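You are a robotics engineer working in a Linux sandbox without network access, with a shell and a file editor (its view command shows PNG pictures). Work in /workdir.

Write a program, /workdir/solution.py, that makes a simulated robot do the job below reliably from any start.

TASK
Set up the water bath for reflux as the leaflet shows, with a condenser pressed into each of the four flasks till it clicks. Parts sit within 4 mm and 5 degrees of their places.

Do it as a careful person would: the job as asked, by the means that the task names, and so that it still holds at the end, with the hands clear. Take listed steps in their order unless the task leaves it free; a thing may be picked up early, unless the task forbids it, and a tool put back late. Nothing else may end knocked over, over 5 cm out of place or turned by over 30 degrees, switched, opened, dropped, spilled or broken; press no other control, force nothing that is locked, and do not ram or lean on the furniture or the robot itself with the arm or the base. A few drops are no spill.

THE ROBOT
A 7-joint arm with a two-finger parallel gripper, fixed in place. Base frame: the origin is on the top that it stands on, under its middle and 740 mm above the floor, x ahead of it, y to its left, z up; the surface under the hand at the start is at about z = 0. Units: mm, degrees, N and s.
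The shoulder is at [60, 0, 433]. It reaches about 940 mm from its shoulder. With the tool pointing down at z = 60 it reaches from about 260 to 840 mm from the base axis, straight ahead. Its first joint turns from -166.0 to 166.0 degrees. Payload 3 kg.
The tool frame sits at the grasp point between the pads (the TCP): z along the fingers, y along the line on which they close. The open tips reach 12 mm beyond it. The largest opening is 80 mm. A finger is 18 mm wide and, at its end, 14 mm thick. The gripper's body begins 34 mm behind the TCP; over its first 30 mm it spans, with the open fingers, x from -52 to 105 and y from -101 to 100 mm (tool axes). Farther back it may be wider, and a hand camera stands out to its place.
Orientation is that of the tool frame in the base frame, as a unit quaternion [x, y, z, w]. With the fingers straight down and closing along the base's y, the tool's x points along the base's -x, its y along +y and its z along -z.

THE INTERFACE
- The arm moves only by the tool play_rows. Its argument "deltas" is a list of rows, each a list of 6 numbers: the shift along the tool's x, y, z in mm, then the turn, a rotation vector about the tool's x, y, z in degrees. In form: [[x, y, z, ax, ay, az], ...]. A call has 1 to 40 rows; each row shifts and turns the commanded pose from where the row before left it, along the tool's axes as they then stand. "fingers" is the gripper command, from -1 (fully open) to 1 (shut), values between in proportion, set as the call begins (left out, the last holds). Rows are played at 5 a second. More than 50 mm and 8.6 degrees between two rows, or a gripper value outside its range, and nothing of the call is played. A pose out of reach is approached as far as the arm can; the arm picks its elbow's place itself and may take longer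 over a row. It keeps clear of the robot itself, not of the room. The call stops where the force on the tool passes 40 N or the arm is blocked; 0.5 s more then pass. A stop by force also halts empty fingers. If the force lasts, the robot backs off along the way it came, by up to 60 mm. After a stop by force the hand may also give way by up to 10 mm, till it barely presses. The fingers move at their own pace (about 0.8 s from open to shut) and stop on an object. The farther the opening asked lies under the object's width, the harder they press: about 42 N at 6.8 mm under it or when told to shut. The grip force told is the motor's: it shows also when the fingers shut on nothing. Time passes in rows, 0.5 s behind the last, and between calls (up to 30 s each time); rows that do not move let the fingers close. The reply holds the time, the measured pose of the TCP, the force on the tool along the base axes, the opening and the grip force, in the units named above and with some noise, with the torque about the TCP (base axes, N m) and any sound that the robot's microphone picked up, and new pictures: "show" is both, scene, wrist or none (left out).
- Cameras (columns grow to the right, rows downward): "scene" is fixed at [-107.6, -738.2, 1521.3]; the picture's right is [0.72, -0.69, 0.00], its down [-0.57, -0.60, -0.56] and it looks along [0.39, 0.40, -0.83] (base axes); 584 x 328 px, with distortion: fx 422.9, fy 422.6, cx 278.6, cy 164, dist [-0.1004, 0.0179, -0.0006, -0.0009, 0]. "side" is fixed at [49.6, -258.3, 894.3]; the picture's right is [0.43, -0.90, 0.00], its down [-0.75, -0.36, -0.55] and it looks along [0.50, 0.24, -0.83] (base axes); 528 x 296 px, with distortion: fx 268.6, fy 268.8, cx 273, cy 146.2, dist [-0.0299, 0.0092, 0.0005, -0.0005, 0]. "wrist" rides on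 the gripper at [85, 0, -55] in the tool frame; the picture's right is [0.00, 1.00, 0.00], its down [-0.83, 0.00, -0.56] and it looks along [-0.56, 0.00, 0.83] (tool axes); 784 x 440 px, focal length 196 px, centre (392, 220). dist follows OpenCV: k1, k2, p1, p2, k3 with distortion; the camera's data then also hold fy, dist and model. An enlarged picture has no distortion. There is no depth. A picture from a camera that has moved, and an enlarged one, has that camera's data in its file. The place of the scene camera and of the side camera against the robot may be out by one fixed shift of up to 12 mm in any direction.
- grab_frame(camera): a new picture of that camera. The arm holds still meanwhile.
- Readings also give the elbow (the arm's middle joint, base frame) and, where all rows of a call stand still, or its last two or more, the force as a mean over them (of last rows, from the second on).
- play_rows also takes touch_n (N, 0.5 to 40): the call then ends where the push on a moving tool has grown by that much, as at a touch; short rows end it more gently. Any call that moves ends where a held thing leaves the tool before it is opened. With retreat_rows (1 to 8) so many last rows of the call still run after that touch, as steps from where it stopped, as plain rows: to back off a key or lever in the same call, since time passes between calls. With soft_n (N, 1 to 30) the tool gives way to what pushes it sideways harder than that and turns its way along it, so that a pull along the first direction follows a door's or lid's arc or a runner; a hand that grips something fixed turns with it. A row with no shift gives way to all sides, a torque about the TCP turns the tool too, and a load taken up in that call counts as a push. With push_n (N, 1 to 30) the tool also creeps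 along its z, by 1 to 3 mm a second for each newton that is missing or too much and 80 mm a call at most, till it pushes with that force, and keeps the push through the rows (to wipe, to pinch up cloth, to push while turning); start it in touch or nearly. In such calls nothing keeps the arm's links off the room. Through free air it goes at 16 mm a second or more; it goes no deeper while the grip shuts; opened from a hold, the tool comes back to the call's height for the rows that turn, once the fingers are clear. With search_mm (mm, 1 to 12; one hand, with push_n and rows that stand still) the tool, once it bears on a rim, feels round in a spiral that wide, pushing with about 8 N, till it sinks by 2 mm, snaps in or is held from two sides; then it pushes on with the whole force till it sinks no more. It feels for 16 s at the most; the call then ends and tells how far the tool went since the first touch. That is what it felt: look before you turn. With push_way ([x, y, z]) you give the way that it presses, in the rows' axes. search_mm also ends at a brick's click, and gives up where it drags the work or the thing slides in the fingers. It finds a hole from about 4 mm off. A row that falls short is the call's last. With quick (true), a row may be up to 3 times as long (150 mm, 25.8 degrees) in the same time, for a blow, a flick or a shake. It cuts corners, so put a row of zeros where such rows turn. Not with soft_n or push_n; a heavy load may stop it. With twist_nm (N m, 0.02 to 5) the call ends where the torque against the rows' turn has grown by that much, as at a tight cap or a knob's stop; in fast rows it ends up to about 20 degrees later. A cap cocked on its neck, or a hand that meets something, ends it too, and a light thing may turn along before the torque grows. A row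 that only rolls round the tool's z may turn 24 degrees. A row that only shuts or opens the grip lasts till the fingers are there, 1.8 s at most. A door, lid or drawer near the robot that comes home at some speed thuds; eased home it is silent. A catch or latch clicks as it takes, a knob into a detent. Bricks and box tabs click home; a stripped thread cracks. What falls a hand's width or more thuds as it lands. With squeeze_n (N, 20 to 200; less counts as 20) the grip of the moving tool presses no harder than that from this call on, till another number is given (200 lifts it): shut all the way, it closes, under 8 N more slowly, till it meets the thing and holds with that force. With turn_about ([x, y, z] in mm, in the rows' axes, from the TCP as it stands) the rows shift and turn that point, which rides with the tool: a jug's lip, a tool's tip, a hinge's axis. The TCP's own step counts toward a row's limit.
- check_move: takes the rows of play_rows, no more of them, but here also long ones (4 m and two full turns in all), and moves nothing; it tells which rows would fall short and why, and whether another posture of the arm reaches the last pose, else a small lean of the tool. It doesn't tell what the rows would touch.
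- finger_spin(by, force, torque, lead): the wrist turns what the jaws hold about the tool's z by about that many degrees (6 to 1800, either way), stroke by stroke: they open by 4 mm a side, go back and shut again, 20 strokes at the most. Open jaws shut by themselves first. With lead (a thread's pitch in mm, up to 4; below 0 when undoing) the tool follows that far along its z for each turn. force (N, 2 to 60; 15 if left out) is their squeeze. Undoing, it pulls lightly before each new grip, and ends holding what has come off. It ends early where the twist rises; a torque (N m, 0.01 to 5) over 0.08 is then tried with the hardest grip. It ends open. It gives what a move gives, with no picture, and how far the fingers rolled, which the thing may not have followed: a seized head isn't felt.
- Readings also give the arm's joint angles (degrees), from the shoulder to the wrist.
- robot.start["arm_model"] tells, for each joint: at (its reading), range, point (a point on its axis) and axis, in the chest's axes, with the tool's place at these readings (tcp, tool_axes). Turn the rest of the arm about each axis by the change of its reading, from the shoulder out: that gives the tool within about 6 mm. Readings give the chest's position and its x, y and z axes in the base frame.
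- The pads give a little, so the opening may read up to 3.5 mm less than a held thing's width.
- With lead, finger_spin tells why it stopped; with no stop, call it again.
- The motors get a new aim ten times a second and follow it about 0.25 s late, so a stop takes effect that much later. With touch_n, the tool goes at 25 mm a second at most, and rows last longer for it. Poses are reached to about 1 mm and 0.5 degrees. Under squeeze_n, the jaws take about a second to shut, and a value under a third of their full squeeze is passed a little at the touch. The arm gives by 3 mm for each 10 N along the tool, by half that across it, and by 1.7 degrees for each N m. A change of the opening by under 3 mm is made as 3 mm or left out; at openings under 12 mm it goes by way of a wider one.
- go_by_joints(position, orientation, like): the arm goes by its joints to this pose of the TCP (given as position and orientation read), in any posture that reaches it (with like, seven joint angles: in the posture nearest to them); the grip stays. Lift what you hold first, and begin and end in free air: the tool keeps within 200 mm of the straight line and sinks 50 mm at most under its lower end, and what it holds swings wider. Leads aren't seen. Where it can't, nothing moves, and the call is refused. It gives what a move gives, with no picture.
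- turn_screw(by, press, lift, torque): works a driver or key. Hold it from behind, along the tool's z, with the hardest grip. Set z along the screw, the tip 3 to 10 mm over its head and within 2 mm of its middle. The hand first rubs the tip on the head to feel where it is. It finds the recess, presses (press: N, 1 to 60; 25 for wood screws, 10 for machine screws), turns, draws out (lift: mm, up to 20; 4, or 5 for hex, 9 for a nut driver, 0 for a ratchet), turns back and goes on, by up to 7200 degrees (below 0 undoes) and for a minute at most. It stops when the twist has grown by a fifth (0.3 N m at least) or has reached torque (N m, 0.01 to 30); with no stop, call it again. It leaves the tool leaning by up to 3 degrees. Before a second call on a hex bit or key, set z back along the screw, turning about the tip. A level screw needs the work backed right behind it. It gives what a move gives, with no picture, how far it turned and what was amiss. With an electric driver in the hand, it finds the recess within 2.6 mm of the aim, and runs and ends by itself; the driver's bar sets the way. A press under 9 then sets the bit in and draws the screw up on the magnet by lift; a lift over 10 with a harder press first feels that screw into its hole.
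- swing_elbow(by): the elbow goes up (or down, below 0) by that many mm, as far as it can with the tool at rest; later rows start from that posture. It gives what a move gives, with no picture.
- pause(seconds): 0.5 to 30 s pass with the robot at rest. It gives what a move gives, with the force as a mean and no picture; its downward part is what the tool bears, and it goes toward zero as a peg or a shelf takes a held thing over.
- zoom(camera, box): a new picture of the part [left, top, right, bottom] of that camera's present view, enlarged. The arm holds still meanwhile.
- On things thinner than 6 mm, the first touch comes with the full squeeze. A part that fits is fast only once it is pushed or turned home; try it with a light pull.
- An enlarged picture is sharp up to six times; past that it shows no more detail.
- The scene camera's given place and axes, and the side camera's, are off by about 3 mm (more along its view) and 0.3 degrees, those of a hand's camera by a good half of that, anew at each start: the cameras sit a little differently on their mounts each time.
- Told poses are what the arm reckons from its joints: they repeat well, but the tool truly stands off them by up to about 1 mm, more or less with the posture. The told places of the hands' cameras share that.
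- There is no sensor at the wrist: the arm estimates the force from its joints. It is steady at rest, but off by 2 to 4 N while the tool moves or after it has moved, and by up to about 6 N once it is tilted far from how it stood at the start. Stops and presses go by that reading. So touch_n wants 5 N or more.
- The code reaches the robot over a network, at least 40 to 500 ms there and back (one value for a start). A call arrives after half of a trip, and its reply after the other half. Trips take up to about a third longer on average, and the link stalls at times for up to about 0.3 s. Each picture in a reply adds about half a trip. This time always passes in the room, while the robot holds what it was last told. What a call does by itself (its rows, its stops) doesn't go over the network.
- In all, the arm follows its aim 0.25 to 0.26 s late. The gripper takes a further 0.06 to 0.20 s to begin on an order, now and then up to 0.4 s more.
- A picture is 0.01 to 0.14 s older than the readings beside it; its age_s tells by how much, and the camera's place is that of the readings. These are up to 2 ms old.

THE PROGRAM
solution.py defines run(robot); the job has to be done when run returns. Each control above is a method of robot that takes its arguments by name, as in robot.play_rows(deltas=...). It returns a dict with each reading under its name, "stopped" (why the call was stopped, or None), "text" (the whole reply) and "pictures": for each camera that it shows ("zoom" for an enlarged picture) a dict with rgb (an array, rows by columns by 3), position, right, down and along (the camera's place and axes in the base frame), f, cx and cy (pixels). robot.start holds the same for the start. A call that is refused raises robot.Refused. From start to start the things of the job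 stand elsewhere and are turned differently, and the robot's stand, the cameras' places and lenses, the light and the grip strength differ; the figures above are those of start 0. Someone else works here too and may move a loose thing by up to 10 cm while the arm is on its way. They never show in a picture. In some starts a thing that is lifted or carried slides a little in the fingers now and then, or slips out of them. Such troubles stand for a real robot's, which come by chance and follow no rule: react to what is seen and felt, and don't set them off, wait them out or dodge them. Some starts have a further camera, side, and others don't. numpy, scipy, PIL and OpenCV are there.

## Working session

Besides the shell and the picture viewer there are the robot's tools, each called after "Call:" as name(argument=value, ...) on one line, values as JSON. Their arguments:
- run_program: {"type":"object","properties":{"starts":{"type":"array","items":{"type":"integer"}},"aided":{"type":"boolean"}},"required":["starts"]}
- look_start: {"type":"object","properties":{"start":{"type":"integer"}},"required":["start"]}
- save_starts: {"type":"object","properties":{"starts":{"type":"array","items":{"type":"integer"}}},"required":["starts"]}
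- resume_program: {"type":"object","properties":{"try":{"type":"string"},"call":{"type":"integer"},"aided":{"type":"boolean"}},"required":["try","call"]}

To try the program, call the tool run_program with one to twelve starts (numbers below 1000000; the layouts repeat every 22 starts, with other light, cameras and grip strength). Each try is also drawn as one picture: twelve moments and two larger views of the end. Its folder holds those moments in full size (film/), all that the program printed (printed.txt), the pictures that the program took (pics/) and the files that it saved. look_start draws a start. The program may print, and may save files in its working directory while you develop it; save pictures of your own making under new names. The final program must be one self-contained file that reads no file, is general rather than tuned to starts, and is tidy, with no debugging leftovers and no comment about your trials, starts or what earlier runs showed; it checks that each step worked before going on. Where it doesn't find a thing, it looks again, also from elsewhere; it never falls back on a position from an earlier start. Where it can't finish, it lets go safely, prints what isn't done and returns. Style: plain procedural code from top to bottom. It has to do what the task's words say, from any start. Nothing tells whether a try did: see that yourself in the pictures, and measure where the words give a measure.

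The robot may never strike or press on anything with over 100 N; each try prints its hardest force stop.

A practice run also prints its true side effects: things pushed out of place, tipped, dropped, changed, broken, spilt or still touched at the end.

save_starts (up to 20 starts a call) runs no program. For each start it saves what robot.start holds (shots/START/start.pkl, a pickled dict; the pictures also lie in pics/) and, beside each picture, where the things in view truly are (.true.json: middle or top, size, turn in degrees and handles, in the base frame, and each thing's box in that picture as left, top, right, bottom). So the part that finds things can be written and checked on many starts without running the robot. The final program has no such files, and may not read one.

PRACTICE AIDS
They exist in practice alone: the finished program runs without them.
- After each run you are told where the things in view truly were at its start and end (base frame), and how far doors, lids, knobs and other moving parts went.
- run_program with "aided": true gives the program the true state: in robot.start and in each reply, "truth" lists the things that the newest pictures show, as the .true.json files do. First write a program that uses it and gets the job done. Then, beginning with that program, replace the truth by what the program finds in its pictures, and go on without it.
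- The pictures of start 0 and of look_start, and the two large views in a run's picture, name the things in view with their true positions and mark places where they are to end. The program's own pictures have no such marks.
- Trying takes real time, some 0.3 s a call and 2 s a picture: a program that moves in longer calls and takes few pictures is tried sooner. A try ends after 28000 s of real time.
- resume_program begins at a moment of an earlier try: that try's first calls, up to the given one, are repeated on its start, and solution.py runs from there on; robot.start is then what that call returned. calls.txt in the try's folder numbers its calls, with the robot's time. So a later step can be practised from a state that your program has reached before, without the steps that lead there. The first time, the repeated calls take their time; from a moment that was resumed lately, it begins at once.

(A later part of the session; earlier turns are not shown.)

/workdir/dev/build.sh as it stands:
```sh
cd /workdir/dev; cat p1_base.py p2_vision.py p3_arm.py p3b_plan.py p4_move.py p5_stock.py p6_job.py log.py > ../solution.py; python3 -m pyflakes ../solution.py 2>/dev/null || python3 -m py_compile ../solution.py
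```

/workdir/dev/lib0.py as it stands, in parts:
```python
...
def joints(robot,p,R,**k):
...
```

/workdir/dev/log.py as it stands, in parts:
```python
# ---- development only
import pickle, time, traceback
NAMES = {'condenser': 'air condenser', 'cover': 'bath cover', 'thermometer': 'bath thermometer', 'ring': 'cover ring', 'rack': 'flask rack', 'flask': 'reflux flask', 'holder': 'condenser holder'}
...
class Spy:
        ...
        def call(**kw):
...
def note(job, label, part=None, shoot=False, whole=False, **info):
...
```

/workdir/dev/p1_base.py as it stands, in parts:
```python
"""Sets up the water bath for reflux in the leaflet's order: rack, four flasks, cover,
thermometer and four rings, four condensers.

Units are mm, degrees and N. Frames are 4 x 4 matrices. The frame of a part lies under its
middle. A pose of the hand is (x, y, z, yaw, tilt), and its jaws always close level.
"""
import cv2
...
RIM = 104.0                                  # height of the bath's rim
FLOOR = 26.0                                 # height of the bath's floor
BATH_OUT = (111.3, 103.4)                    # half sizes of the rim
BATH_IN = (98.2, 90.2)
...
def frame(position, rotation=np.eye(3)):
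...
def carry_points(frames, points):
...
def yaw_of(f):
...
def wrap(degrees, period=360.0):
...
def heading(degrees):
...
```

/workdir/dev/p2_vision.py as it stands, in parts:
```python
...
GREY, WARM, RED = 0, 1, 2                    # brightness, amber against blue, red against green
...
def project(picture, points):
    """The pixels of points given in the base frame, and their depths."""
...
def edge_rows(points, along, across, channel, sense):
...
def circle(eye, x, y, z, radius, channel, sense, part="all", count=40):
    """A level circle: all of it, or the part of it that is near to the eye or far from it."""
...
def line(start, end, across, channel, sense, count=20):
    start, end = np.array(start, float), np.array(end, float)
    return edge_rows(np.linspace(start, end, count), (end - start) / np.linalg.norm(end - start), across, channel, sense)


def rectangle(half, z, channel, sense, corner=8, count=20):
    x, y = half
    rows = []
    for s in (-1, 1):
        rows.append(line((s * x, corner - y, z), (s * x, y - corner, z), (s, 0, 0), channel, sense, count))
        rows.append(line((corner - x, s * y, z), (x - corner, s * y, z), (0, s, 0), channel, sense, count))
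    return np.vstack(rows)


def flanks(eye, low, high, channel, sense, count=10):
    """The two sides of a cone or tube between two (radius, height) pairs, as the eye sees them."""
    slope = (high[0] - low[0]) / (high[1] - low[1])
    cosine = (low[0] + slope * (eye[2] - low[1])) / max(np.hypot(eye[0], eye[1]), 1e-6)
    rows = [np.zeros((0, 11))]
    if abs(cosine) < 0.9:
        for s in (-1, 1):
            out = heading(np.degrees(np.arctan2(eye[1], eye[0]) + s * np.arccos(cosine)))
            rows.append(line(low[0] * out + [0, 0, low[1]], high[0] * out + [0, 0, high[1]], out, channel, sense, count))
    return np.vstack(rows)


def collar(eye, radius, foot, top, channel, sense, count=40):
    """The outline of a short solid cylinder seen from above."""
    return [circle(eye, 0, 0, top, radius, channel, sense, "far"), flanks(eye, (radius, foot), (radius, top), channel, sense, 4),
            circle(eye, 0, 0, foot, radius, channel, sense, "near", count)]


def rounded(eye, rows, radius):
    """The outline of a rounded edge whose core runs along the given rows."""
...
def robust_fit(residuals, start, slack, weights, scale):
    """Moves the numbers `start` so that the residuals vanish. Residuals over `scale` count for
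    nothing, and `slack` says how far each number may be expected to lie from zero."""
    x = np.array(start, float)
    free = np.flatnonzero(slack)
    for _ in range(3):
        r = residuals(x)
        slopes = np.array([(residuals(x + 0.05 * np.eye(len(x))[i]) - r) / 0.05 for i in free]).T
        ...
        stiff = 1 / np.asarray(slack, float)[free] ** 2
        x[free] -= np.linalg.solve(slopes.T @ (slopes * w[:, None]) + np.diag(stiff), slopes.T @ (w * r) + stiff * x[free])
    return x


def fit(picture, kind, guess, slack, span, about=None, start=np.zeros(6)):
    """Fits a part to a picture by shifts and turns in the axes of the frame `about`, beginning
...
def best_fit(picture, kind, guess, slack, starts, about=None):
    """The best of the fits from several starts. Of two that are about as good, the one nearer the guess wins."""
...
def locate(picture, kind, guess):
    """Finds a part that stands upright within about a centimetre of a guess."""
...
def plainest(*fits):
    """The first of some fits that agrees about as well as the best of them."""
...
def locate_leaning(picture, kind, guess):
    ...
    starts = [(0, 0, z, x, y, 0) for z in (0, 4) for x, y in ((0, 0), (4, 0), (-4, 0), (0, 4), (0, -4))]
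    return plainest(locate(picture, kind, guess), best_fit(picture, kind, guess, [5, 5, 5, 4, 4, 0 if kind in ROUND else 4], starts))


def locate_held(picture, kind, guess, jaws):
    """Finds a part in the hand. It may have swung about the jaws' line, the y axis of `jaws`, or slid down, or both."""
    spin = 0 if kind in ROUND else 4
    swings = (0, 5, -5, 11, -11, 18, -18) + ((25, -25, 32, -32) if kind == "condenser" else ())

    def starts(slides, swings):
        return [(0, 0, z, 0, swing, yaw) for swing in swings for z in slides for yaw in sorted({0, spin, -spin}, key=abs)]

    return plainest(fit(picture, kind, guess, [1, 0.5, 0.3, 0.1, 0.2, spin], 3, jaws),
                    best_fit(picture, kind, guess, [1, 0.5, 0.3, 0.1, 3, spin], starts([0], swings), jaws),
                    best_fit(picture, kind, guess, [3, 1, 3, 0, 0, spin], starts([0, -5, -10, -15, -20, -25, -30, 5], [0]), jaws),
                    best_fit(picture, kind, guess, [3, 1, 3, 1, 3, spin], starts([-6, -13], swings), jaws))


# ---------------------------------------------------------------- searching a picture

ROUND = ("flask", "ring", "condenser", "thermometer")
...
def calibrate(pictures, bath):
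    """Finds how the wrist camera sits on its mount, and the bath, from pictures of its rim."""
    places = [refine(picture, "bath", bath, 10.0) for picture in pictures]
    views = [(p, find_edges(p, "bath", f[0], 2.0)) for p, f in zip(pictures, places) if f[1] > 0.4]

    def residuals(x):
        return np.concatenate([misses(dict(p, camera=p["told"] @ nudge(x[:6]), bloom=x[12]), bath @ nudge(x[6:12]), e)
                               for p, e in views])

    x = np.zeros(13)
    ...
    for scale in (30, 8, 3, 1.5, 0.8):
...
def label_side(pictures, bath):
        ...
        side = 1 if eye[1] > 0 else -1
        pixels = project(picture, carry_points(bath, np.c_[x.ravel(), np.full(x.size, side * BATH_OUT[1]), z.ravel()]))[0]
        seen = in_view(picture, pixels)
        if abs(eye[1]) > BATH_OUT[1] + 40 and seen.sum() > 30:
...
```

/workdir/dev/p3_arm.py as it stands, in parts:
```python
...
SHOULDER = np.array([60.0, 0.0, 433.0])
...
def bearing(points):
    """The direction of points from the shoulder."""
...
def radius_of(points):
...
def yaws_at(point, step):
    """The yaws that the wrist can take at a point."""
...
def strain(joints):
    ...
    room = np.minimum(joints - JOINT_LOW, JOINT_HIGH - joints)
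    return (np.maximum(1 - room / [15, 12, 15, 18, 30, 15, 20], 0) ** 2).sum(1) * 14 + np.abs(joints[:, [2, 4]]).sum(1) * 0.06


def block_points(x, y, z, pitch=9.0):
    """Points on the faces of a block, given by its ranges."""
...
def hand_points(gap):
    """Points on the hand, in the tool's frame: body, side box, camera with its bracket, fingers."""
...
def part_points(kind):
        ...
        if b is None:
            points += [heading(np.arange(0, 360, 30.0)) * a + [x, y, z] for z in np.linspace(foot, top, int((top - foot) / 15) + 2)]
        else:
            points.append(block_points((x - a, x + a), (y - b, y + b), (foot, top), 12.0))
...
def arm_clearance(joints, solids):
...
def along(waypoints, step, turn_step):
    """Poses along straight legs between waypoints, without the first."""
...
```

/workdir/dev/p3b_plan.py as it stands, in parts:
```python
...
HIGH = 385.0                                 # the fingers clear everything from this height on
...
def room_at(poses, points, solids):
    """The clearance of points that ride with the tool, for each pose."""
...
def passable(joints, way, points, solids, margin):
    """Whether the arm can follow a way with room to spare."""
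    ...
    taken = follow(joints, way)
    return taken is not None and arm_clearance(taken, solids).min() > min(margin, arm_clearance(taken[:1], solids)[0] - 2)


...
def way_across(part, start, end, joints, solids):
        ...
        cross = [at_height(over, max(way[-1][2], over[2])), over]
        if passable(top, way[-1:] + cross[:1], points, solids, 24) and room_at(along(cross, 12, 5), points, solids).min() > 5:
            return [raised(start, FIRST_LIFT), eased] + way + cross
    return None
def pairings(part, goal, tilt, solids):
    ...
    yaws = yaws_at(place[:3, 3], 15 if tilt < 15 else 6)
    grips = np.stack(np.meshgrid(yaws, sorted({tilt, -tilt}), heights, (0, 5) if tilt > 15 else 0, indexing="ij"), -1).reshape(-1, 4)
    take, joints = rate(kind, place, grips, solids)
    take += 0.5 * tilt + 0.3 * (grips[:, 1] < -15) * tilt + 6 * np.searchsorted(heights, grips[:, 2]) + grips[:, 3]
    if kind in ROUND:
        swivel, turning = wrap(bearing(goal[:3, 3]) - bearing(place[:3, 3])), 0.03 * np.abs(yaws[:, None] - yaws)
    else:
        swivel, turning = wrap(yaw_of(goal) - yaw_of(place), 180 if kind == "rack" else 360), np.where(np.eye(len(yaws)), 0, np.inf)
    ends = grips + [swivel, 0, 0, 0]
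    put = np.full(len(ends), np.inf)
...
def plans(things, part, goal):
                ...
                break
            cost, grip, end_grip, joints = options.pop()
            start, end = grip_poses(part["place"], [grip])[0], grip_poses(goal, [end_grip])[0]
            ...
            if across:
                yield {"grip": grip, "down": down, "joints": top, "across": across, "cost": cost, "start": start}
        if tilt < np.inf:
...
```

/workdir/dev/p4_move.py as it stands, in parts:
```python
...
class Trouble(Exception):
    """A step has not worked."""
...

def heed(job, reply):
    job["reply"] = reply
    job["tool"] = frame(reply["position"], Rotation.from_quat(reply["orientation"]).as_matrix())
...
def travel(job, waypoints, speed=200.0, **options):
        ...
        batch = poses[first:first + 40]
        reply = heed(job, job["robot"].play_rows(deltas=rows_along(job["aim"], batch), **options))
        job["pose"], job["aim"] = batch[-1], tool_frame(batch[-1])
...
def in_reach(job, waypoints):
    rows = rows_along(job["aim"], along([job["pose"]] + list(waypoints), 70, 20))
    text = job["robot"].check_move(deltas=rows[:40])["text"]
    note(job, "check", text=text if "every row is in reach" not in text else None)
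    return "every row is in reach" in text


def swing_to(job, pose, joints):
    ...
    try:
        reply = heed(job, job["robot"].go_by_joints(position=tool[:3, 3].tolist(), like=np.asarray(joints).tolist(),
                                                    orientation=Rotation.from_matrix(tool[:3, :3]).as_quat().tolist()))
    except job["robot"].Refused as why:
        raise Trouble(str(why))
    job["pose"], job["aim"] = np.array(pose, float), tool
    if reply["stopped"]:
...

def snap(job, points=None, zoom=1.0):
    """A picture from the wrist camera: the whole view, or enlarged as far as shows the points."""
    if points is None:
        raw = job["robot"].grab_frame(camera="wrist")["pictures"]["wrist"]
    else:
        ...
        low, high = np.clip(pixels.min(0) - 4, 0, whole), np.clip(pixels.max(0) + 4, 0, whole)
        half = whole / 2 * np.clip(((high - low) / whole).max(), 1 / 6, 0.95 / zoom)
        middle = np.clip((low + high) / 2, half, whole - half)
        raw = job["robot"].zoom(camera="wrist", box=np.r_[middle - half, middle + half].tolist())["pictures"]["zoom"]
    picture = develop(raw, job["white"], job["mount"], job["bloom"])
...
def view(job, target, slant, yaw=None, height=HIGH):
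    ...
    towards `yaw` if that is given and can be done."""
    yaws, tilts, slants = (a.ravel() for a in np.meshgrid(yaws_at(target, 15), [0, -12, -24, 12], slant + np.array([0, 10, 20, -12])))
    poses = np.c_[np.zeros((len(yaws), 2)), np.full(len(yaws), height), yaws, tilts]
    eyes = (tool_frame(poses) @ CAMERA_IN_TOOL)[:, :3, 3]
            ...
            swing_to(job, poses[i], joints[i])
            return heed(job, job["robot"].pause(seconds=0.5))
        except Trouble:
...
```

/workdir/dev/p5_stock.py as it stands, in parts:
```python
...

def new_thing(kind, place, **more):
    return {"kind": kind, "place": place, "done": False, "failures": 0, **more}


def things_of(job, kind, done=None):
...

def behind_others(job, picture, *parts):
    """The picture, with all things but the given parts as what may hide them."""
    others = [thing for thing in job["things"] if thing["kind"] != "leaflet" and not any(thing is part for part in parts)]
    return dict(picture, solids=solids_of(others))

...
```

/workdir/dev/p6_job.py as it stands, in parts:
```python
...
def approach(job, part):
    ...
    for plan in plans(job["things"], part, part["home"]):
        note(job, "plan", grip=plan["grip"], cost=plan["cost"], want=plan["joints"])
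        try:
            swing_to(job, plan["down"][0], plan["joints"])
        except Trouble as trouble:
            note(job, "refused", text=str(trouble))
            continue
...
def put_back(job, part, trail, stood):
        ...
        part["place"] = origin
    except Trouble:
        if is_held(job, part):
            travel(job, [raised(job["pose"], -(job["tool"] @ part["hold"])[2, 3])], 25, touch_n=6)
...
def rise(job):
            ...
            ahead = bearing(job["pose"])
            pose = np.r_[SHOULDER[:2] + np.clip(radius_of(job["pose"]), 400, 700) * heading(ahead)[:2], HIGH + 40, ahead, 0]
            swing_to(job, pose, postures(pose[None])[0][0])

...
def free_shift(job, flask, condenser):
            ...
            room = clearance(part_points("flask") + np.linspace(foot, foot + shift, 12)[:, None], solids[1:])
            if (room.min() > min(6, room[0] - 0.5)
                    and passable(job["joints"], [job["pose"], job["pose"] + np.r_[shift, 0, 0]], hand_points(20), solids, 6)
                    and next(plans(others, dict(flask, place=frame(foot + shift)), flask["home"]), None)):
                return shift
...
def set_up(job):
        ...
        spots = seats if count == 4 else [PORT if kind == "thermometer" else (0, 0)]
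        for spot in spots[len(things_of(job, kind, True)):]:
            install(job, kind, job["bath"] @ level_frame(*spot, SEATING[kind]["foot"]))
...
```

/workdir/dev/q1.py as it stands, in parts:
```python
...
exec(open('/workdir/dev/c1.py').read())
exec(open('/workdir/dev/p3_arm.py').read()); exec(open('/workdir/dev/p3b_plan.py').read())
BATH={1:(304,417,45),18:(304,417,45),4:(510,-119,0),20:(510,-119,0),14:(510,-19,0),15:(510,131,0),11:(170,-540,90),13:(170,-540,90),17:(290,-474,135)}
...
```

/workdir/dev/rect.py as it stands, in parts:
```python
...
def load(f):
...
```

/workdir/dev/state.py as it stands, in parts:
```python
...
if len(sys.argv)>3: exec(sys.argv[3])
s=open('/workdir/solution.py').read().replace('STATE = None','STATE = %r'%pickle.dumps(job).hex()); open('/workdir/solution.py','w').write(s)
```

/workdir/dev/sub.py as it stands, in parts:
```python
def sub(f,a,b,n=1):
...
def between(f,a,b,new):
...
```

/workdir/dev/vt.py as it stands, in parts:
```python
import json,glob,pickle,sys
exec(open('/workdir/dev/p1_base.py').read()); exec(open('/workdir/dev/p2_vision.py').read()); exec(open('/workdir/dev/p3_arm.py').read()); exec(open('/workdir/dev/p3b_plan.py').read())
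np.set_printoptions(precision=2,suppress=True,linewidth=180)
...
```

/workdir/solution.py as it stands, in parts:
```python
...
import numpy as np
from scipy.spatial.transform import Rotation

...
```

```bash
cd /workdir
cat > dev/final.py <<'E'
import re, ast, collections, sys
src = "".join(open(f"/workdir/dev/{p}.py").read() for p in "p1_base p2_vision p3_arm p3b_plan p4_move p5_stock p6_job".split())
src = "".join(l for l in src.splitlines(True) if not re.match(r"\s*note\(", l))
src = re.sub(r"\n{4,}", "\n\n\n", src).rstrip() + "\n"
tree = ast.parse(src)
loads = collections.Counter(n.id for n in ast.walk(tree) if isinstance(n, ast.Name) and isinstance(n.ctx, ast.Load))
for node in tree.body:
    names = [node.name] if isinstance(node, (ast.FunctionDef, ast.ClassDef)) else [t.id for t in getattr(node, "targets", []) if isinstance(t, ast.Name)]
    for n in names:
        if not loads[n] and n != "run": print("unused top-level", n)
    if isinstance(node, ast.FunctionDef):
        used = {n.id for n in ast.walk(node) if isinstance(n, ast.Name) and isinstance(n.ctx, ast.Load)}
        stored = {n.id for n in ast.walk(node) if isinstance(n, ast.Name) and isinstance(n.ctx, ast.Store)} | {a.arg for a in node.args.args} | {h.name for h in ast.walk(node) if isinstance(h, ast.ExceptHandler) and h.name}
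        for n in stored - used - {"_"}: print("unused local", node.name, n)
import builtins
defined = {n.id for n in ast.walk(tree) if isinstance(n, ast.Name) and isinstance(n.ctx, ast.Store)} | {n.name for n in ast.walk(tree) if isinstance(n, (ast.FunctionDef, ast.ClassDef, ast.ExceptHandler))} | {a.arg for a in ast.walk(tree) if isinstance(a, ast.arg)} | set(dir(builtins)) | {"np", "cv2", "Rotation"}
print("undefined:", set(loads) - defined)
for i, l in enumerate(src.splitlines(), 1):
    if len(l) > 120: print(i, len(l), l.strip()[:100])
out = sys.argv[1] if len(sys.argv) > 1 else "/workdir/solution.py"
open(out, "w").write(src)
print(len(src.splitlines()), "lines")
E
python3 dev/final.py /tmp/final.py; ls v | head -80 | tr '\n' ' '
```

```text
unused top-level FLOOR
unused local approach trouble
unused local move_part trouble
undefined: set()
200 121 return edge_rows(np.linspace(start, end, count), (end - start) / np.linalg.norm(end - start), across
220 121 rows.append(line(low[0] * out + [0, 0, low[1]], high[0] * out + [0, 0, high[1]], out, channel, sense
226 129 return [circle(eye, 0, 0, top, radius, channel, sense, "far"), flanks(eye, (radius, foot), (radius, 
248 121 rows += [circle(eye, x, y, 12.3, 37.3, GREY, 1, count=20), circle(eye, x, y, 12.3, 35.4, GREY, -1, c
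261 130 rows = [rounded(eye, circle(eye, 0, 0, 6.2, 26.1, GREY, 0, "near"), 4.9), circle(eye, 0, 0, 17.6, 28
271 132 circle(eye, 0, 0, 180.3, 1.9, WARM, 1, "far", 72 if eye[2] > 195 else 4)]
329 123 x[free] -= np.linalg.solve(slopes.T @ (slopes * w[:, None]) + np.diag(stiff), slopes.T @ (w * r) + s
384 133 return plainest(locate(picture, kind, guess), best_fit(picture, kind, guess, [5, 5, 5, 4, 4, 0 if ki
393 122 return [(0, 0, z, 0, swing, yaw) for swing in swings for z in slides for yaw in sorted({0, spin, -sp
397 130 best_fit(picture, kind, guess, [3, 1, 3, 0, 0, spin], starts([0, -5, -10, -15, -20, -25, -30, 5], [0
506 122 pixels = project(picture, carry_points(bath, np.c_[x.ravel(), np.full(x.size, side * BATH_OUT[1]), z
595 126 return (np.maximum(1 - room / [15, 12, 15, 18, 30, 15, 20], 0) ** 2).sum(1) * 14 + np.abs(joints[:, 
611 125 blocks = [body, block_points((-53, -31), (-16, 16), (-43, -80)), camera, block_points((30, 75), (-7,
623 132 points += [heading(np.arange(0, 360, 30.0)) * a + [x, y, z] for z in np.linspace(foot, top, int((top
755 122 return taken is not None and arm_clearance(taken, solids).min() > min(margin, arm_clearance(taken[:1
821 126 if passable(top, way[-1:] + cross[:1], points, solids, 24) and room_at(along(cross, 12, 5), points, 
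832 133 grips = np.stack(np.meshgrid(yaws, sorted({tilt, -tilt}), heights, (0, 5) if tilt > 15 else 0, index
838 132 swivel, turning = wrap(yaw_of(goal) - yaw_of(place), 180 if kind == "rack" else 360), np.where(np.ey
974 134 yaws, tilts, slants = (a.ravel() for a in np.meshgrid(yaws_at(target, 15), [0, -12, -24, 12], slant 
1013 122 others = [thing for thing in job["things"] if thing["kind"] != "leaflet" and not any(thing is part f
1335 124 pose = np.r_[SHOULDER[:2] + np.clip(radius_of(job["pose"]), 400, 700) * heading(ahead)[:2], HIGH + 4
1386 124 and passable(job["joints"], [job["pose"], job["pose"] + np.r_[shift, 0, 0]], hand_points(20), solids
1490 lines
a.txt b.txt s.png w.png z.png z1.png z2.png 
```

```bash
cd /workdir; ls runs | head -20 | tr '\n' ' '; ls runs/001*/pics | head -30 | tr '\n' ' '; cat runs/001*/calls.txt | head -20
```

```text
003_start0 004_start0 005_start10 006_start27 007_start10 008_start10 009_start1 009_start11 009_start13 009_start17 009_start4 009_start5 010_start5 011_start5 012_start5 013_start5 014_start22 014_start23 014_start32 014_start33 ls: cannot access 'runs/001*/pics': No such file or directory
cat: 'runs/001*/calls.txt': No such file or directory
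```

```bash
cd /workdir; ls runs/003_start0/pics | head -30 | tr '\n' ' '; head -20 runs/003_start0/calls.txt; ls pics | head; ls runs/004_start0/pics | head -30 | tr '\n' ' '
```

```text
000_scene.json 000_scene.png 000_side.json 000_side.png 000_wrist.json 000_wrist.png 002_wrist.json 002_wrist.png 003_zoom.json 003_zoom.png 004_zoom.json 004_zoom.png 005_zoom.json 005_zoom.png 006_zoom.json 006_zoom.png 1 2.8 s go_by_joints
2 2.9 s grab_frame
3 3.1 s zoom
4 3.2 s zoom
5 3.3 s zoom
6 3.4 s zoom
000_scene.json 000_scene.png 000_side.json 000_side.png 000_wrist.json 000_wrist.png 002_zoom.json 002_zoom.png 003_zoom.json 003_zoom.png 004_zoom.json 004_zoom.png 005_zoom.json 005_zoom.png 006_zoom.json 006_zoom.png 007_zoom.json 007_zoom.png 008_zoom.json 008_zoom.png 009_zoom.json 009_zoom.png 012_zoom.json 012_zoom.png 013_zoom.json 013_zoom.png 015_zoom.json 015_zoom.png 016_zoom.json 016_zoom.png 
```

View /workdir/runs/003_start0/pics/003_zoom.png

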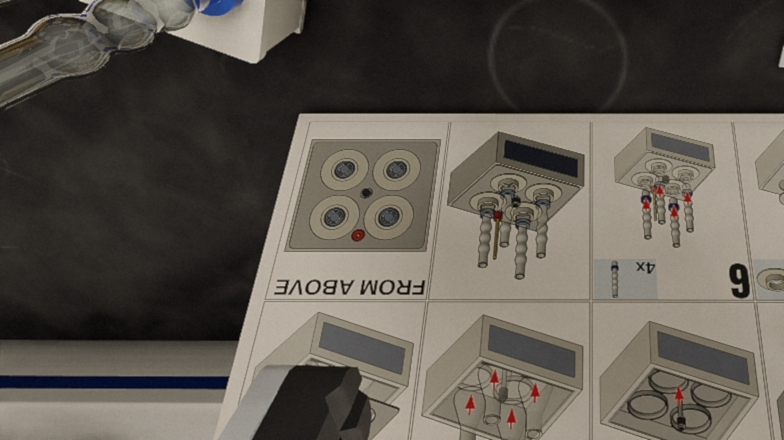

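```bash
cd /workdir; rm -f v/z.png; python3 - <<'E'
import cv2,numpy as np
ims=[cv2.imread(f'runs/003_start0/pics/00{i}_zoom.png')[::-1,::-1] for i in (4,5,6)]+[cv2.imread('runs/003_start0/pics/002_wrist.png')[::-1,::-1]]
cv2.imwrite('v/z.png',np.vstack([np.hstack(ims[:2]),np.hstack(ims[2:])]))
E
```

```text
(no output)
```

View /workdir/v/z.png

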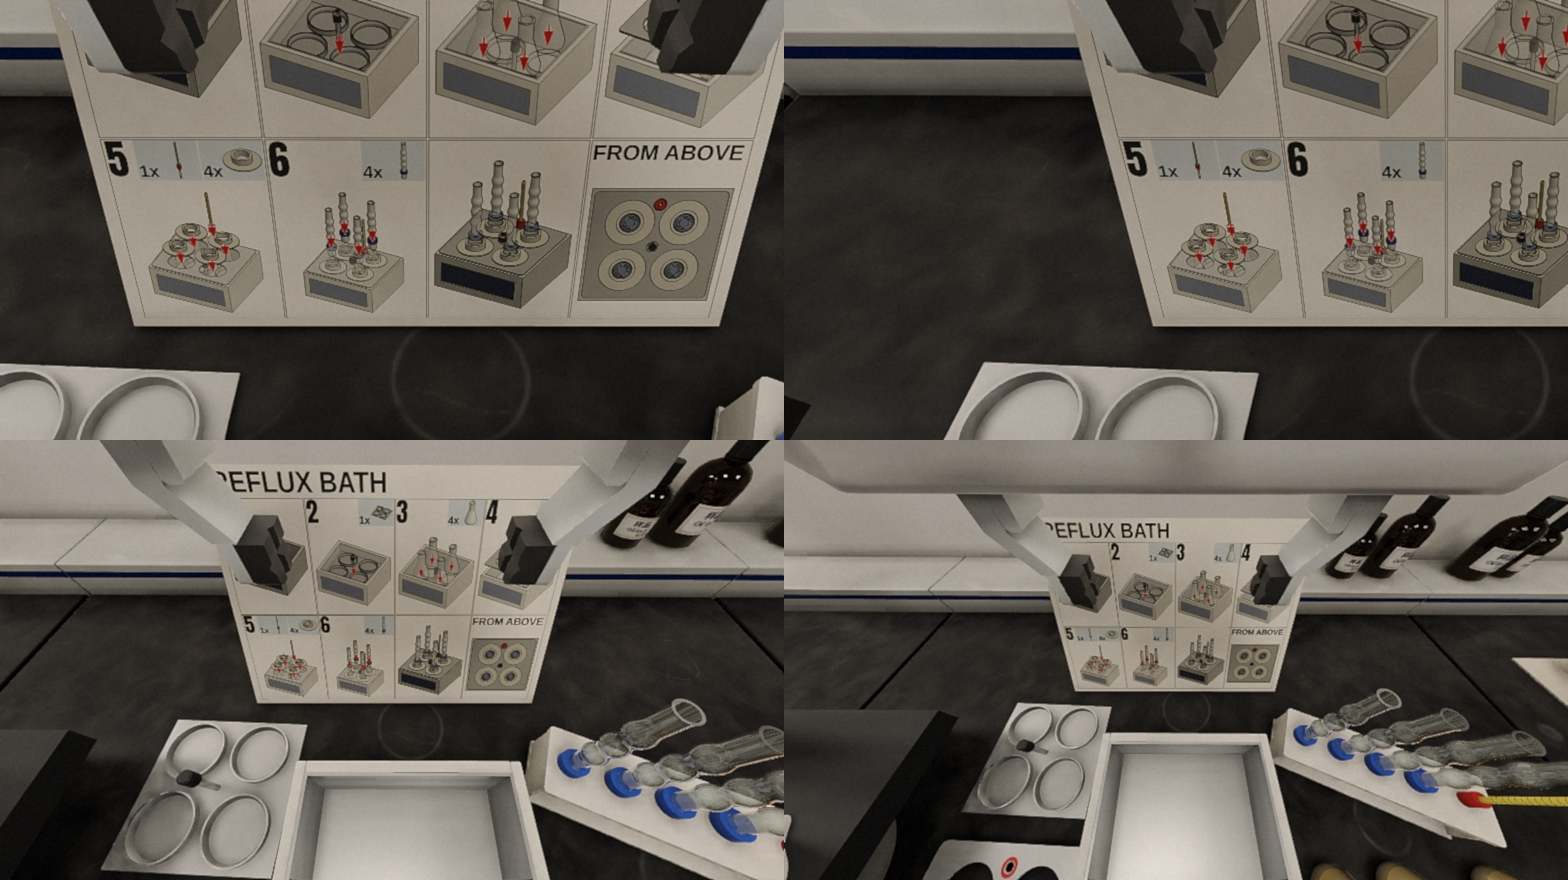

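```bash
cd /workdir; cp -r dev dev_old5; cat > /tmp/ed.py <<'E'
exec(open('/workdir/dev/sub.py').read())
import os; os.chdir('/workdir/dev')
print(open('sub.py').read())
E
python3 /tmp/ed.py
```

```text
def sub(f,a,b,n=1):
    f='/workdir/dev/'+f; s=open(f).read(); assert s.count(a)>=1,(f,a); open(f,'w').write(s.replace(a,b) if n==0 else s.replace(a,b,n))
def between(f,a,b,new):
    f='/workdir/dev/'+f; s=open(f).read(); i=s.index(a); j=s.index(b,i); open(f,'w').write(s[:i]+new+s[j:])
```

```bash
cd /workdir; cat > /tmp/ed.py <<'E'
exec(open('/workdir/dev/sub.py').read())
f='p1_base.py'
sub(f,'''FLOOR = 26.0                                 # height of the bath's floor
''','')
sub(f,'''rack, four flasks, cover,
thermometer and four rings, four condensers.
''','''rack, four flasks, cover,
four rings and the thermometer, four condensers.

Each part is found in the wrist camera's pictures by its outline, taken on a way planned round
the other things, measured in the hand, lowered till it touches and checked once it is let go.
''')
f='p2_vision.py'
sub(f,'''    return edge_rows(np.linspace(start, end, count), (end - start) / np.linalg.norm(end - start), across, channel, sense)
''','''    along = (end - start) / np.linalg.norm(end - start)
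    return edge_rows(np.linspace(start, end, count), along, across, channel, sense)
''')
sub(f,'''            rows.append(line(low[0] * out + [0, 0, low[1]], high[0] * out + [0, 0, high[1]], out, channel, sense, count))
''','''            start, end = low[0] * out + [0, 0, low[1]], high[0] * out + [0, 0, high[1]]
            rows.append(line(start, end, out, channel, sense, count))
''')
sub(f,'''"far"), flanks(eye, (radius, foot), (radius, top), channel, sense, 4),''','''"far"),
            flanks(eye, (radius, foot), (radius, top), channel, sense, 4),''')
sub(f,'''count=20), circle(eye, x, y, 12.3, 35.4''','''count=20),
                     circle(eye, x, y, 12.3, 35.4''')
between(f,'''        rows = [rounded(eye, circle(eye, 0, 0, 6.2''','''    return np.vstack(rows)''','''        rows = [rounded(eye, circle(eye, 0, 0, 6.2, 26.1, GREY, 0, "near"), 4.9),
                circle(eye, 0, 0, 17.6, 28, WARM, 1, "far", 16),
                circle(eye, 0, 0, 83.6, 13.9, GREY, 1, "near"),
                flanks(eye, (13.9, 88), (13.9, 103), GREY, 1, 6),
                circle(eye, 0, 0, 106.1, 15.3, GREY, 0, "near", 24),
                circle(eye, 0, 0, 109.2, 15.3, GREY, 0, "far", 24),
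                circle(eye, 0, 0, 109.2, 11.5, GREY, 0, count=24)]
    elif kind == "condenser":
        rows = [*collar(eye, 14.5, 27.6, 39.8, WARM, -1),
                circle(eye, 0, 0, 176, 9.75, GREY, 1, count=20),
                circle(eye, 0, 0, 176, 7.75, GREY, -1, count=20)]
    elif kind == "thermometer":
        rows = [*collar(eye, 8.8, 51.5, 69.2, RED, 1, 16),
                flanks(eye, (3.45, 75), (3.45, 172), WARM, 1, 14),
                circle(eye, 0, 0, 69.2, 3.45, RED, -1, "near", 32),
                circle(eye, 0, 0, 180.3, 1.9, WARM, 1, "far", 72 if eye[2] > 195 else 4)]
''')
sub(f,'''        x[free] -= np.linalg.solve(slopes.T @ (slopes * w[:, None]) + np.diag(stiff), slopes.T @ (w * r) + stiff * x[free])
''','''        curvature = slopes.T @ (slopes * w[:, None]) + np.diag(stiff)
        x[free] -= np.linalg.solve(curvature, slopes.T @ (w * r) + stiff * x[free])
''')
sub(f,'''    return plainest(locate(picture, kind, guess), best_fit(picture, kind, guess, [5, 5, 5, 4, 4, 0 if kind in ROUND else 4], starts))
''','''    return plainest(locate(picture, kind, guess),
                    best_fit(picture, kind, guess, [5, 5, 5, 4, 4, 0 if kind in ROUND else 4], starts))
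''')
between(f,'''def locate_held''','''# ---------------------------------------------------------------- searching''','''def locate_held(picture, kind, guess, jaws):
    """Finds a part in the hand. It may have swung about the jaws' line, the y axis of `jaws`,
    or slid down, or both."""
    spin = 0 if kind in ROUND else 4
    yaws = sorted({0, spin, -spin}, key=abs)
    swings = (0, 5, -5, 11, -11, 18, -18) + ((25, -25, 32, -32) if kind == "condenser" else ())
    fits = [fit(picture, kind, guess, [1, 0.5, 0.3, 0.1, 0.2, spin], 3, jaws)]
    for slack, slides, turns in (([1, 0.5, 0.3, 0.1, 3, spin], [0], swings),
                                 ([3, 1, 3, 0, 0, spin], [0, -5, -10, -15, -20, -25, -30, 5], [0]),
                                 ([3, 1, 3, 1, 3, spin], [-6, -13], swings)):
        starts = [(0, 0, slide, 0, swing, yaw) for swing in turns for slide in slides for yaw in yaws]
        fits.append(best_fit(picture, kind, guess, slack, starts, jaws))
    return plainest(*fits)


''')
sub(f,'''        pixels = project(picture, carry_points(bath, np.c_[x.ravel(), np.full(x.size, side * BATH_OUT[1]), z.ravel()]))[0]
''','''        wall = np.c_[x.ravel(), np.full(x.size, side * BATH_OUT[1]), z.ravel()]
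        pixels = project(picture, carry_points(bath, wall))[0]
''')
sub(f,'''for p, f in zip(pictures, places) if f[1] > 0.4]
''','''for p, f in zip(pictures, places) if f[1] > 0.4]
    views = [(picture, edges) for picture, edges in views if edges is not None]
    if len(views) < 2:
        return np.eye(4), 0.0, bath, 0.0
''')
sub(f,'''    """Finds how the wrist camera sits on its mount, and the bath, from pictures of its rim."""''','''    """From pictures of the bath's rim: how the wrist camera sits on its mount, how far bright faces
    bloom in it, the bath's frame, and the share of the rim that agrees with all that."""''')
f='p3_arm.py'
sub(f,'''    return (np.maximum(1 - room / [15, 12, 15, 18, 30, 15, 20], 0) ** 2).sum(1) * 14 + np.abs(joints[:, [2, 4]]).sum(1) * 0.06
''','''    cramped = np.maximum(1 - room / [15, 12, 15, 18, 30, 15, 20], 0)
    return 14 * (cramped ** 2).sum(1) + 0.06 * np.abs(joints[:, [2, 4]]).sum(1)
''')
sub(f,'''camera, block_points((30, 75)''','''camera,
              block_points((30, 75)''')
sub(f,'''            points += [heading(np.arange(0, 360, 30.0)) * a + [x, y, z] for z in np.linspace(foot, top, int((top - foot) / 15) + 2)]
''','''            heights = np.linspace(foot, top, int((top - foot) / 15) + 2)
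            points += [heading(np.arange(0, 360, 30.0)) * a + [x, y, z] for z in heights]
''')
f='p3b_plan.py'
sub(f,'''    return taken is not None and arm_clearance(taken, solids).min() > min(margin, arm_clearance(taken[:1], solids)[0] - 2)
''','''    if taken is None:
        return False
    room = arm_clearance(taken, solids)
    return room.min() > min(margin, room[0] - 2)
''')
sub(f,'''        if passable(top, way[-1:] + cross[:1], points, solids, 24) and room_at(along(cross, 12, 5), points, solids).min() > 5:
''','''        if (passable(top, way[-1:] + cross[:1], points, solids, 24)
                and room_at(along(cross, 12, 5), points, solids).min() > 5):
''')
sub(f,'''    grips = np.stack(np.meshgrid(yaws, sorted({tilt, -tilt}), heights, (0, 5) if tilt > 15 else 0, indexing="ij"), -1).reshape(-1, 4)
''','''    shorts = (0, 5) if tilt > 15 else 0
    grips = np.stack(np.meshgrid(yaws, sorted({tilt, -tilt}), heights, shorts, indexing="ij"), -1).reshape(-1, 4)
''')
sub(f,'''        swivel, turning = wrap(bearing(goal[:3, 3]) - bearing(place[:3, 3])), 0.03 * np.abs(yaws[:, None] - yaws)
''','''        swivel = wrap(bearing(goal[:3, 3]) - bearing(place[:3, 3]))
        turning = 0.03 * np.abs(yaws[:, None] - yaws)
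''')
sub(f,'''        swivel, turning = wrap(yaw_of(goal) - yaw_of(place), 180 if kind == "rack" else 360), np.where(np.eye(len(yaws)), 0, np.inf)
''','''        swivel = wrap(yaw_of(goal) - yaw_of(place), 180 if kind == "rack" else 360)
        turning = np.where(np.eye(len(yaws)), 0, np.inf)
''')
sub(f,'''"across": across, "cost": cost, "start": start}''','''"across": across, "start": start}''')
sub(f,'''            cost, grip, end_grip, joints = options.pop()''','''            _, grip, end_grip, joints = options.pop()''')
f='p4_move.py'
sub(f,'''def heed(job, reply):
''','''def call(job, control, **arguments):
    """Uses one of the robot's controls."""
    try:
        return getattr(job["robot"], control)(**arguments)
    except job["robot"].Refused as why:
        raise Trouble(f"{control} was refused: {why}")


def heed(job, reply):
    """Takes note of a reply's readings."""
''')
sub(f,'''job["robot"].play_rows(deltas=''','''call(job, "play_rows", deltas=''')
sub(f,'''    text = job["robot"].check_move(deltas=rows[:40])["text"]
    note(job, "check", text=text if "every row is in reach" not in text else None)
    return "every row is in reach" in text
''','''    return "every row is in reach" in call(job, "check_move", deltas=rows[:40])["text"]
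''')
between(f,'''    try:
        reply = heed(job, job["robot"].go_by_joints(''','''    job["pose"], job["aim"] = np.array(pose, float), tool''','''    reply = heed(job, call(job, "go_by_joints", position=tool[:3, 3].tolist(), like=np.asarray(joints).tolist(),
                           orientation=Rotation.from_matrix(tool[:3, :3]).as_quat().tolist()))
''')
sub(f,'''job["robot"].grab_frame(camera="wrist")''','''call(job, "grab_frame", camera="wrist")''')
sub(f,'''job["robot"].zoom(camera="wrist", ''','''call(job, "zoom", camera="wrist", ''')
sub(f,'''job["robot"].pause(seconds=0.5)''','''call(job, "pause", seconds=0.5)''')
sub(f,'''def snap(job, points=None, zoom=1.0):''','''def snap(job, points=None):''')
sub(f,'''0.95 / zoom)''','''0.95)''')
sub(f,'''    yaws, tilts, slants = (a.ravel() for a in np.meshgrid(yaws_at(target, 15), [0, -12, -24, 12], slant + np.array([0, 10, 20, -12])))
''','''    choices = np.meshgrid(yaws_at(target, 15), [0, -12, -24, 12], slant + np.array([0, 10, 20, -12]))
    yaws, tilts, slants = (choice.ravel() for choice in choices)
''')
f='p5_stock.py'
sub(f,'''    others = [thing for thing in job["things"] if thing["kind"] != "leaflet" and not any(thing is part for part in parts)]
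''','''    others = [thing for thing in job["things"] if thing["kind"] != "leaflet" and thing is not part]
''')
sub(f,'''def behind_others(job, picture, *parts):
    """The picture, with all things but the given parts as what may hide them."""''','''def behind_others(job, picture, part):
    """The picture, with all other things as what may hide a part."""''')
f='p6_job.py'
sub(f,'''grip=plan["grip"], cost=plan["cost"], want''','''grip=plan["grip"], want''')
sub(f,'''        except Trouble as trouble:
            note(job, "refused", text=str(trouble))''','''        except Trouble:
            note(job, "refused", text=str(sys.exc_info()[1]))''')
sub(f,'''    except Trouble as trouble:
        note(job, "TROUBLE", part, text=str(trouble), shoot''','''    except Trouble:
        note(job, "TROUBLE", part, text=str(sys.exc_info()[1]), shoot''')
sub(f,'''            pose = np.r_[SHOULDER[:2] + np.clip(radius_of(job["pose"]), 400, 700) * heading(ahead)[:2], HIGH + 40, ahead, 0]
''','''            spot = SHOULDER + np.clip(radius_of(job["pose"]), 400, 700) * heading(ahead)
            pose = np.r_[spot[:2], HIGH + 40, ahead, 0]
''')
sub(f,'''            if (room.min() > min(6, room[0] - 0.5)
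                    and passable(job["joints"], [job["pose"], job["pose"] + np.r_[shift, 0, 0]], hand_points(20), solids, 6)
''','''            way = [job["pose"], job["pose"] + np.r_[shift, 0, 0]]
            if (room.min() > min(6, room[0] - 0.5) and passable(job["joints"], way, hand_points(20), solids, 6)
''')
sub('log.py','import pickle, time, traceback','import pickle, sys, time, traceback')
E
python3 /tmp/ed.py; grep -n "behind_others(" dev/p*.py | cut -c1-150; grep -n "snap(" dev/p*.py dev/log.py| cut -c1-150; python3 dev/final.py /tmp/final.py
```

```text
dev/p5_stock.py:19:def behind_others(job, picture, part):
dev/p5_stock.py:85:            place, score, shown = refine(behind_others(job, picture, thing), thing["kind"], thing["place"], 5)
dev/p6_job.py:16:    return behind_others(job, snap(job, carry_points(part["place"], part_points(part["kind"]))), part)
dev/p4_move.py:86:def snap(job, points=None):
dev/p5_stock.py:32:            found = detect(snap(job), "bath", middle, 400)
dev/p5_stock.py:45:        pictures.append(snap(job, patch(top, 130)))
dev/p5_stock.py:49:            pictures.append(snap(job, patch(top, 130)))
dev/p5_stock.py:101:    take_stock(job, snap(job, patch(point, 220)), point, 240)
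dev/p6_job.py:16:    return behind_others(job, snap(job, carry_points(part["place"], part_points(part["kind"]))), part)
dev/log.py:37:        snap(job, None if whole else carry_points(p, part_points(part['kind']) * [1.3, 1.3, 1] - [0, 0, 15]))
undefined: set()
1526 lines
```

```bash
cd /workdir; python3 - <<'E'
import ast
t=ast.parse(open('/tmp/final.py').read())
print([n.name for n in t.body if isinstance(n,ast.FunctionDef) and not ast.get_docstring(n)])
E
grep -n "#" /tmp/final.py | cut -c1-150
```

```text
['frame', 'level_frame', 'carry_points', 'yaw_of', 'lean_of', 'wrap', 'heading', 'in_view', 'box_corners', 'edge_rows', 'line', 'rectangle', 'facing', 'agreement', 'radius_of', 'hand_clearance', 'arm_clearance', 'raised', 'at_height', 'rows_along', 'in_reach', 'patch', 'new_thing', 'things_of', 'study_bath', 'in_bath', 'look_at', 'is_held', 'moved_to', 'let_go', 'move_part', 'handiest', 'set_up', 'run']
14:# ---------------------------------------------------------------- the parts
16:RIM = 104.0                                  # height of the bath's rim
17:BATH_OUT = (111.3, 103.4)                    # half sizes of the rim
20:PORT = (0.0, 76.0)                           # the thermometer's hole in the cover
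21:# What the holder holds: the kind, its place along the holder and the height of its foot.
24:# Solids: (x, y, half length or radius, half width or None for a cylinder, foot, top).
40:# ---------------------------------------------------------------- frames
103:# ---------------------------------------------------------------- pictures
105:GREY, WARM, RED = 0, 1, 2                    # brightness, amber against blue, red against green
180:# ---------------------------------------------------------------- outlines of the parts
181:# An outline is a table with one row for each point of an edge: the point (3), the way the edge
182:# runs (3), the way across it (3), the channel that shows it, and whether that channel falls (1)
183:# or rises (-1) across it, or may do either (0).
286:# ---------------------------------------------------------------- fitting outlines to pictures
415:# ---------------------------------------------------------------- searching a picture
418:# For each kind: the height of its foot where it waits, the height at which it is searched for,
419:# the channel, the grid's pitch, and the share of its outline that has to agree.
532:# ---------------------------------------------------------------- the arm and what is in its way
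536:FLANGE = 207.0                               # from the last joint to the tool's origin
539:JOINT_LOW = np.array([-160, -62, -80, 31, -110, -29, -204])        # the ranges that are used
541:# Balls round the forearm and the wrist: the link, the middle in its frame, the radius.
546:# The bench and the robot's stand, in the form of SOLIDS: plate, pedestal, foot, column and pole.
717:# ---------------------------------------------------------------- planning a part's way
719:HIGH = 385.0                                 # the fingers clear everything from this height on
720:PAD = 3.0                                    # the pads' middle lies this far beyond the tool's origin
721:STANDOFF = 60.0                              # a part is looked at from this far over its grip
722:FIRST_LIFT = 1.5                             # a part is lifted this far before it is eased aside
723:# For each kind: its width where it is held, the jaws' opening round it, the heights at which it
724:# can be held (the best first), the lift that frees it, and the height over its place in the bath
725:# at which it is looked at in the hand.
899:# ---------------------------------------------------------------- moving and looking
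1028:# ---------------------------------------------------------------- knowing where things are
1030:LOOSE = {"holder": 1, "rack": 1, "cover": 1, "flask": 4, "ring": 4}       # what stands on the bench
1141:# ---------------------------------------------------------------- moving one part
1143:# For each kind: the height of its foot in the bath, the height over that at which it enters its
1144:# seat, how far the hand sways it there, and how far from its height and from upright it may end.
1151:MOUTH = 140.0                                # height of a flask's lip in the bath
1411:# ---------------------------------------------------------------- a flask that stands too far out
1464:# ---------------------------------------------------------------- the job
```

```bash
cd /workdir; python3 - <<'E'
import pickle,glob,numpy as np
from scipy.spatial.transform import Rotation as R
for f in sorted(glob.glob('shots/*/start.pkl'),key=lambda s:int(s.split('/')[1])):
    s=pickle.load(open(f,'rb')); w=s['pictures']['wrist']
    Rm=R.from_quat(s['orientation']).as_matrix()
    print(f.split('/')[1], s['chest position'], np.round(s['position']), np.round(Rm.T@(np.array(w['position'])-s['position']),1), w['f'], w['rgb'].shape, np.round(Rm.T@np.array(w['along']),3), w.get('dist'))
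E
```

```text
0 [-0.2, -0.1, 433.0] [438. 208. 344.] [ 84.6   0.8 -54.5] 195.8 (440, 784, 3) [-0.563 -0.     0.826] None
1 [0.0, 0.1, 433.1] [ 78. 412. 342.] [ 84.5  -0.6 -54.7] 195.8 (440, 784, 3) [-0.562  0.     0.827] None
2 [0.1, 0.1, 433.0] [470. 250. 285.] [ 85.9   0.3 -54.6] 195.8 (440, 784, 3) [-0.562  0.     0.827] None
3 [0.0, -0.0, 433.2] [522. 165. 382.] [ 85.8  -0.4 -54.9] 195.8 (440, 784, 3) [-0.561  0.     0.828] None
4 [0.0, 0.0, 433.0] [ 232. -325.  329.] [ 84.6   0.4 -54.6] 195.8 (440, 784, 3) [-0.562  0.001  0.827] None
5 [0.1, -0.1, 433.0] [485. 103. 346.] [ 85.5  -1.  -54.5] 195.8 (440, 784, 3) [-0.561  0.001  0.828] None
6 [0.0, -0.0, 433.2] [277. 341. 299.] [ 84.8   0.4 -54.4] 195.8 (440, 784, 3) [-0.562  0.002  0.827] None
7 [0.1, -0.0, 432.9] [485.  14. 321.] [ 84.8   0.5 -54.5] 195.8 (440, 784, 3) [-0.563  0.     0.826] None
8 [-0.0, 0.1, 433.1] [ 460. -149.  308.] [ 85.3   0.8 -54.7] 195.8 (440, 784, 3) [-0.562  0.     0.827] None
9 [0.2, 0.1, 433.1] [ 465. -139.  338.] [ 85.4   0.  -54.8] 195.8 (440, 784, 3) [-0.563  0.001  0.826] None
10 [0.0, -0.0, 432.8] [469. 125. 381.] [ 85.7   0.5 -54.8] 195.8 (440, 784, 3) [-0.562 -0.     0.827] None
11 [-0.2, 0.1, 433.0] [ 383. -370.  348.] [ 85.5  -0.5 -54.6] 195.8 (440, 784, 3) [-0.563 -0.     0.826] None
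12 [-0.1, 0.0, 433.0] [385. 152. 347.] [ 84.6   0.8 -54.5] 195.8 (440, 784, 3) [-0.561  0.001  0.828] None
13 [0.2, -0.2, 432.8] [ 401. -369.  389.] [ 85.3  -0.7 -54.5] 195.8 (440, 784, 3) [-0.562 -0.001  0.827] None
14 [0.0, -0.1, 433.1] [ 468. -127.  351.] [ 85.6  -0.1 -54.7] 195.8 (440, 784, 3) [-0.564  0.002  0.826] None
15 [-0.2, 0.0, 432.8] [484. 282. 310.] [ 84.6   0.6 -54.7] 195.8 (440, 784, 3) [-0.56  -0.001  0.828] None
16 [0.1, -0.1, 433.0] [354. 384. 327.] [ 85.7   0.9 -54.3] 195.8 (440, 784, 3) [-0.562 -0.001  0.828] None
17 [0.0, 0.0, 433.0] [ 221. -432.  296.] [ 85.5   0.8 -54.7] 195.8 (440, 784, 3) [-0.562  0.     0.827] None
18 [0.0, -0.0, 432.9] [504. 200. 373.] [ 85.6   0.4 -54.8] 195.8 (440, 784, 3) [-0.564  0.001  0.826] None
19 [-0.2, -0.0, 432.9] [ 387. -147.  386.] [ 85.    0.8 -54.8] 195.8 (440, 784, 3) [-0.561  0.001  0.828] None
20 [0.0, 0.2, 432.9] [478.  82. 295.] [ 84.3  -0.1 -54.7] 195.8 (440, 784, 3) [-0.562  0.     0.827] None
21 [0.1, 0.1, 433.0] [ 319. -274.  306.] [ 84.3  -0.5 -54.5] 195.8 (440, 784, 3) [-0.563 -0.001  0.826] None
```

```bash
cd /workdir; cat > /tmp/ed.py <<'E'
exec(open('/workdir/dev/sub.py').read())
import re
def doc(f,name,text):
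    p='/workdir/dev/'+f; s=open(p).read()
    m=re.search(r'^def %s\(.*\):\n'%name,s,re.M); assert m,name
    open(p,'w').write(s[:m.end()]+'    """%s"""\n'%text+s[m.end():])
doc('p1_base.py','carry_points','Points given in a frame, or in each of an array of frames, as they lie in the base frame.')
doc('p2_vision.py','in_view','Which pixels lie in the picture and are not covered by the hand.')
doc('p2_vision.py','agreement','For each edge found, how well it bears the outline out.')
doc('p3_arm.py','radius_of','The level distance of points from the shoulder.')
doc('p4_move.py','rows_along','The rows that take the tool from the frame `start` through some poses.')
doc('p5_stock.py','study_bath','Measures the bath from all four sides. Its frame has the blue label at -y.')
doc('p5_stock.py','look_at','Looks at the bench round a point and takes stock there.')
doc('p6_job.py','move_part','Takes a part to its home and lets go of it there, or where it came from if that fails.')
doc('p6_job.py','handiest','The waiting part of a kind that has given least trouble and is easiest to reach.')
doc('p6_job.py','set_up',"Goes through the leaflet's steps, the farthest seats first.")
sub('p6_job.py','''        for spot in spots[len(things_of(job, kind, True)):]:''','''        for spot in spots:''')
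sub('p5_stock.py','''def new_thing(kind, place, **more):
''','''def new_thing(kind, place, **more):
    """A thing on the bench. It later gets its `home` in the bath and its `hold` in the tool's frame."""
''')
E
python3 /tmp/ed.py; export OMP_NUM_THREADS=1; python3 dev/final.py; python3 -m py_compile solution.py; grep -c "note(" solution.py; sed -n 1,40p solution.py; cp solution.py dev/final_v1.py
```

```text
undefined: set()
1537 lines
0
"""Sets up the water bath for reflux in the leaflet's order: rack, four flasks, cover,
four rings and the thermometer, four condensers.

Each part is found in the wrist camera's pictures by its outline, taken on a way planned round
the other things, measured in the hand, lowered till it touches and checked once it is let go.

Units are mm, degrees and N. Frames are 4 x 4 matrices. The frame of a part lies under its
middle. A pose of the hand is (x, y, z, yaw, tilt), and its jaws always close level.
"""
import cv2
import numpy as np
from scipy.spatial.transform import Rotation

# ---------------------------------------------------------------- the parts

RIM = 104.0                                  # height of the bath's rim
BATH_OUT = (111.3, 103.4)                    # half sizes of the rim
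BATH_IN = (98.2, 90.2)
SEATS = [(44.0, 44.0), (-44.0, 44.0), (44.0, -44.0), (-44.0, -44.0)]
PORT = (0.0, 76.0)                           # the thermometer's hole in the cover
# What the holder holds: the kind, its place along the holder and the height of its foot.
SLOTS = [("condenser", x, 36.0) for x in (-105.0, -55.0, -5.0, 45.0)] + [("thermometer", 100.0, 10.0)]

# Solids: (x, y, half length or radius, half width or None for a cylinder, foot, top).
SOLIDS = {
    "bath": [(104.5, 0, 6.5, 103, 0, RIM), (-104.5, 0, 6.5, 103, 0, RIM),
             (0, 96.5, 111, 6.5, 0, RIM), (0, -96.5, 111, 6.5, 0, RIM)],
    "leaflet": [(0, 335 + 8 * k, 330, 100 - 8 * k, 0, 33 * k + 33) for k in range(8)],
    "rack": [(0, 0, 96, 88, 0, 12), (0, 0, 8, None, 12, 72)],
    "cover": [(0, 0, 107, 99, 0, 9), (0, 0, 10, None, 9, 36)],
    "flask": [(0, 0, 32, None, 0, 28), (0, 0, 27, None, 28, 50), (0, 0, 21, None, 50, 70),
              (0, 0, 15.5, None, 70, 110)],
    "ring": [(0, 0, 39, None, 0, 8), (0, 0, 22, None, 8, 23)],
    "holder": [(0, 0, 130, 40, 0, 62)],
    "condenser": [(0, 0, 11, None, 0, 26), (0, 0, 15, None, 26, 38), (0, 0, 12, None, 38, 142),
                  (0, 0, 10, None, 142, 176)],
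    "thermometer": [(0, 0, 9, None, 52, 72), (0, 0, 4.5, None, 0, 181)],
}

# ---------------------------------------------------------------- frames
```

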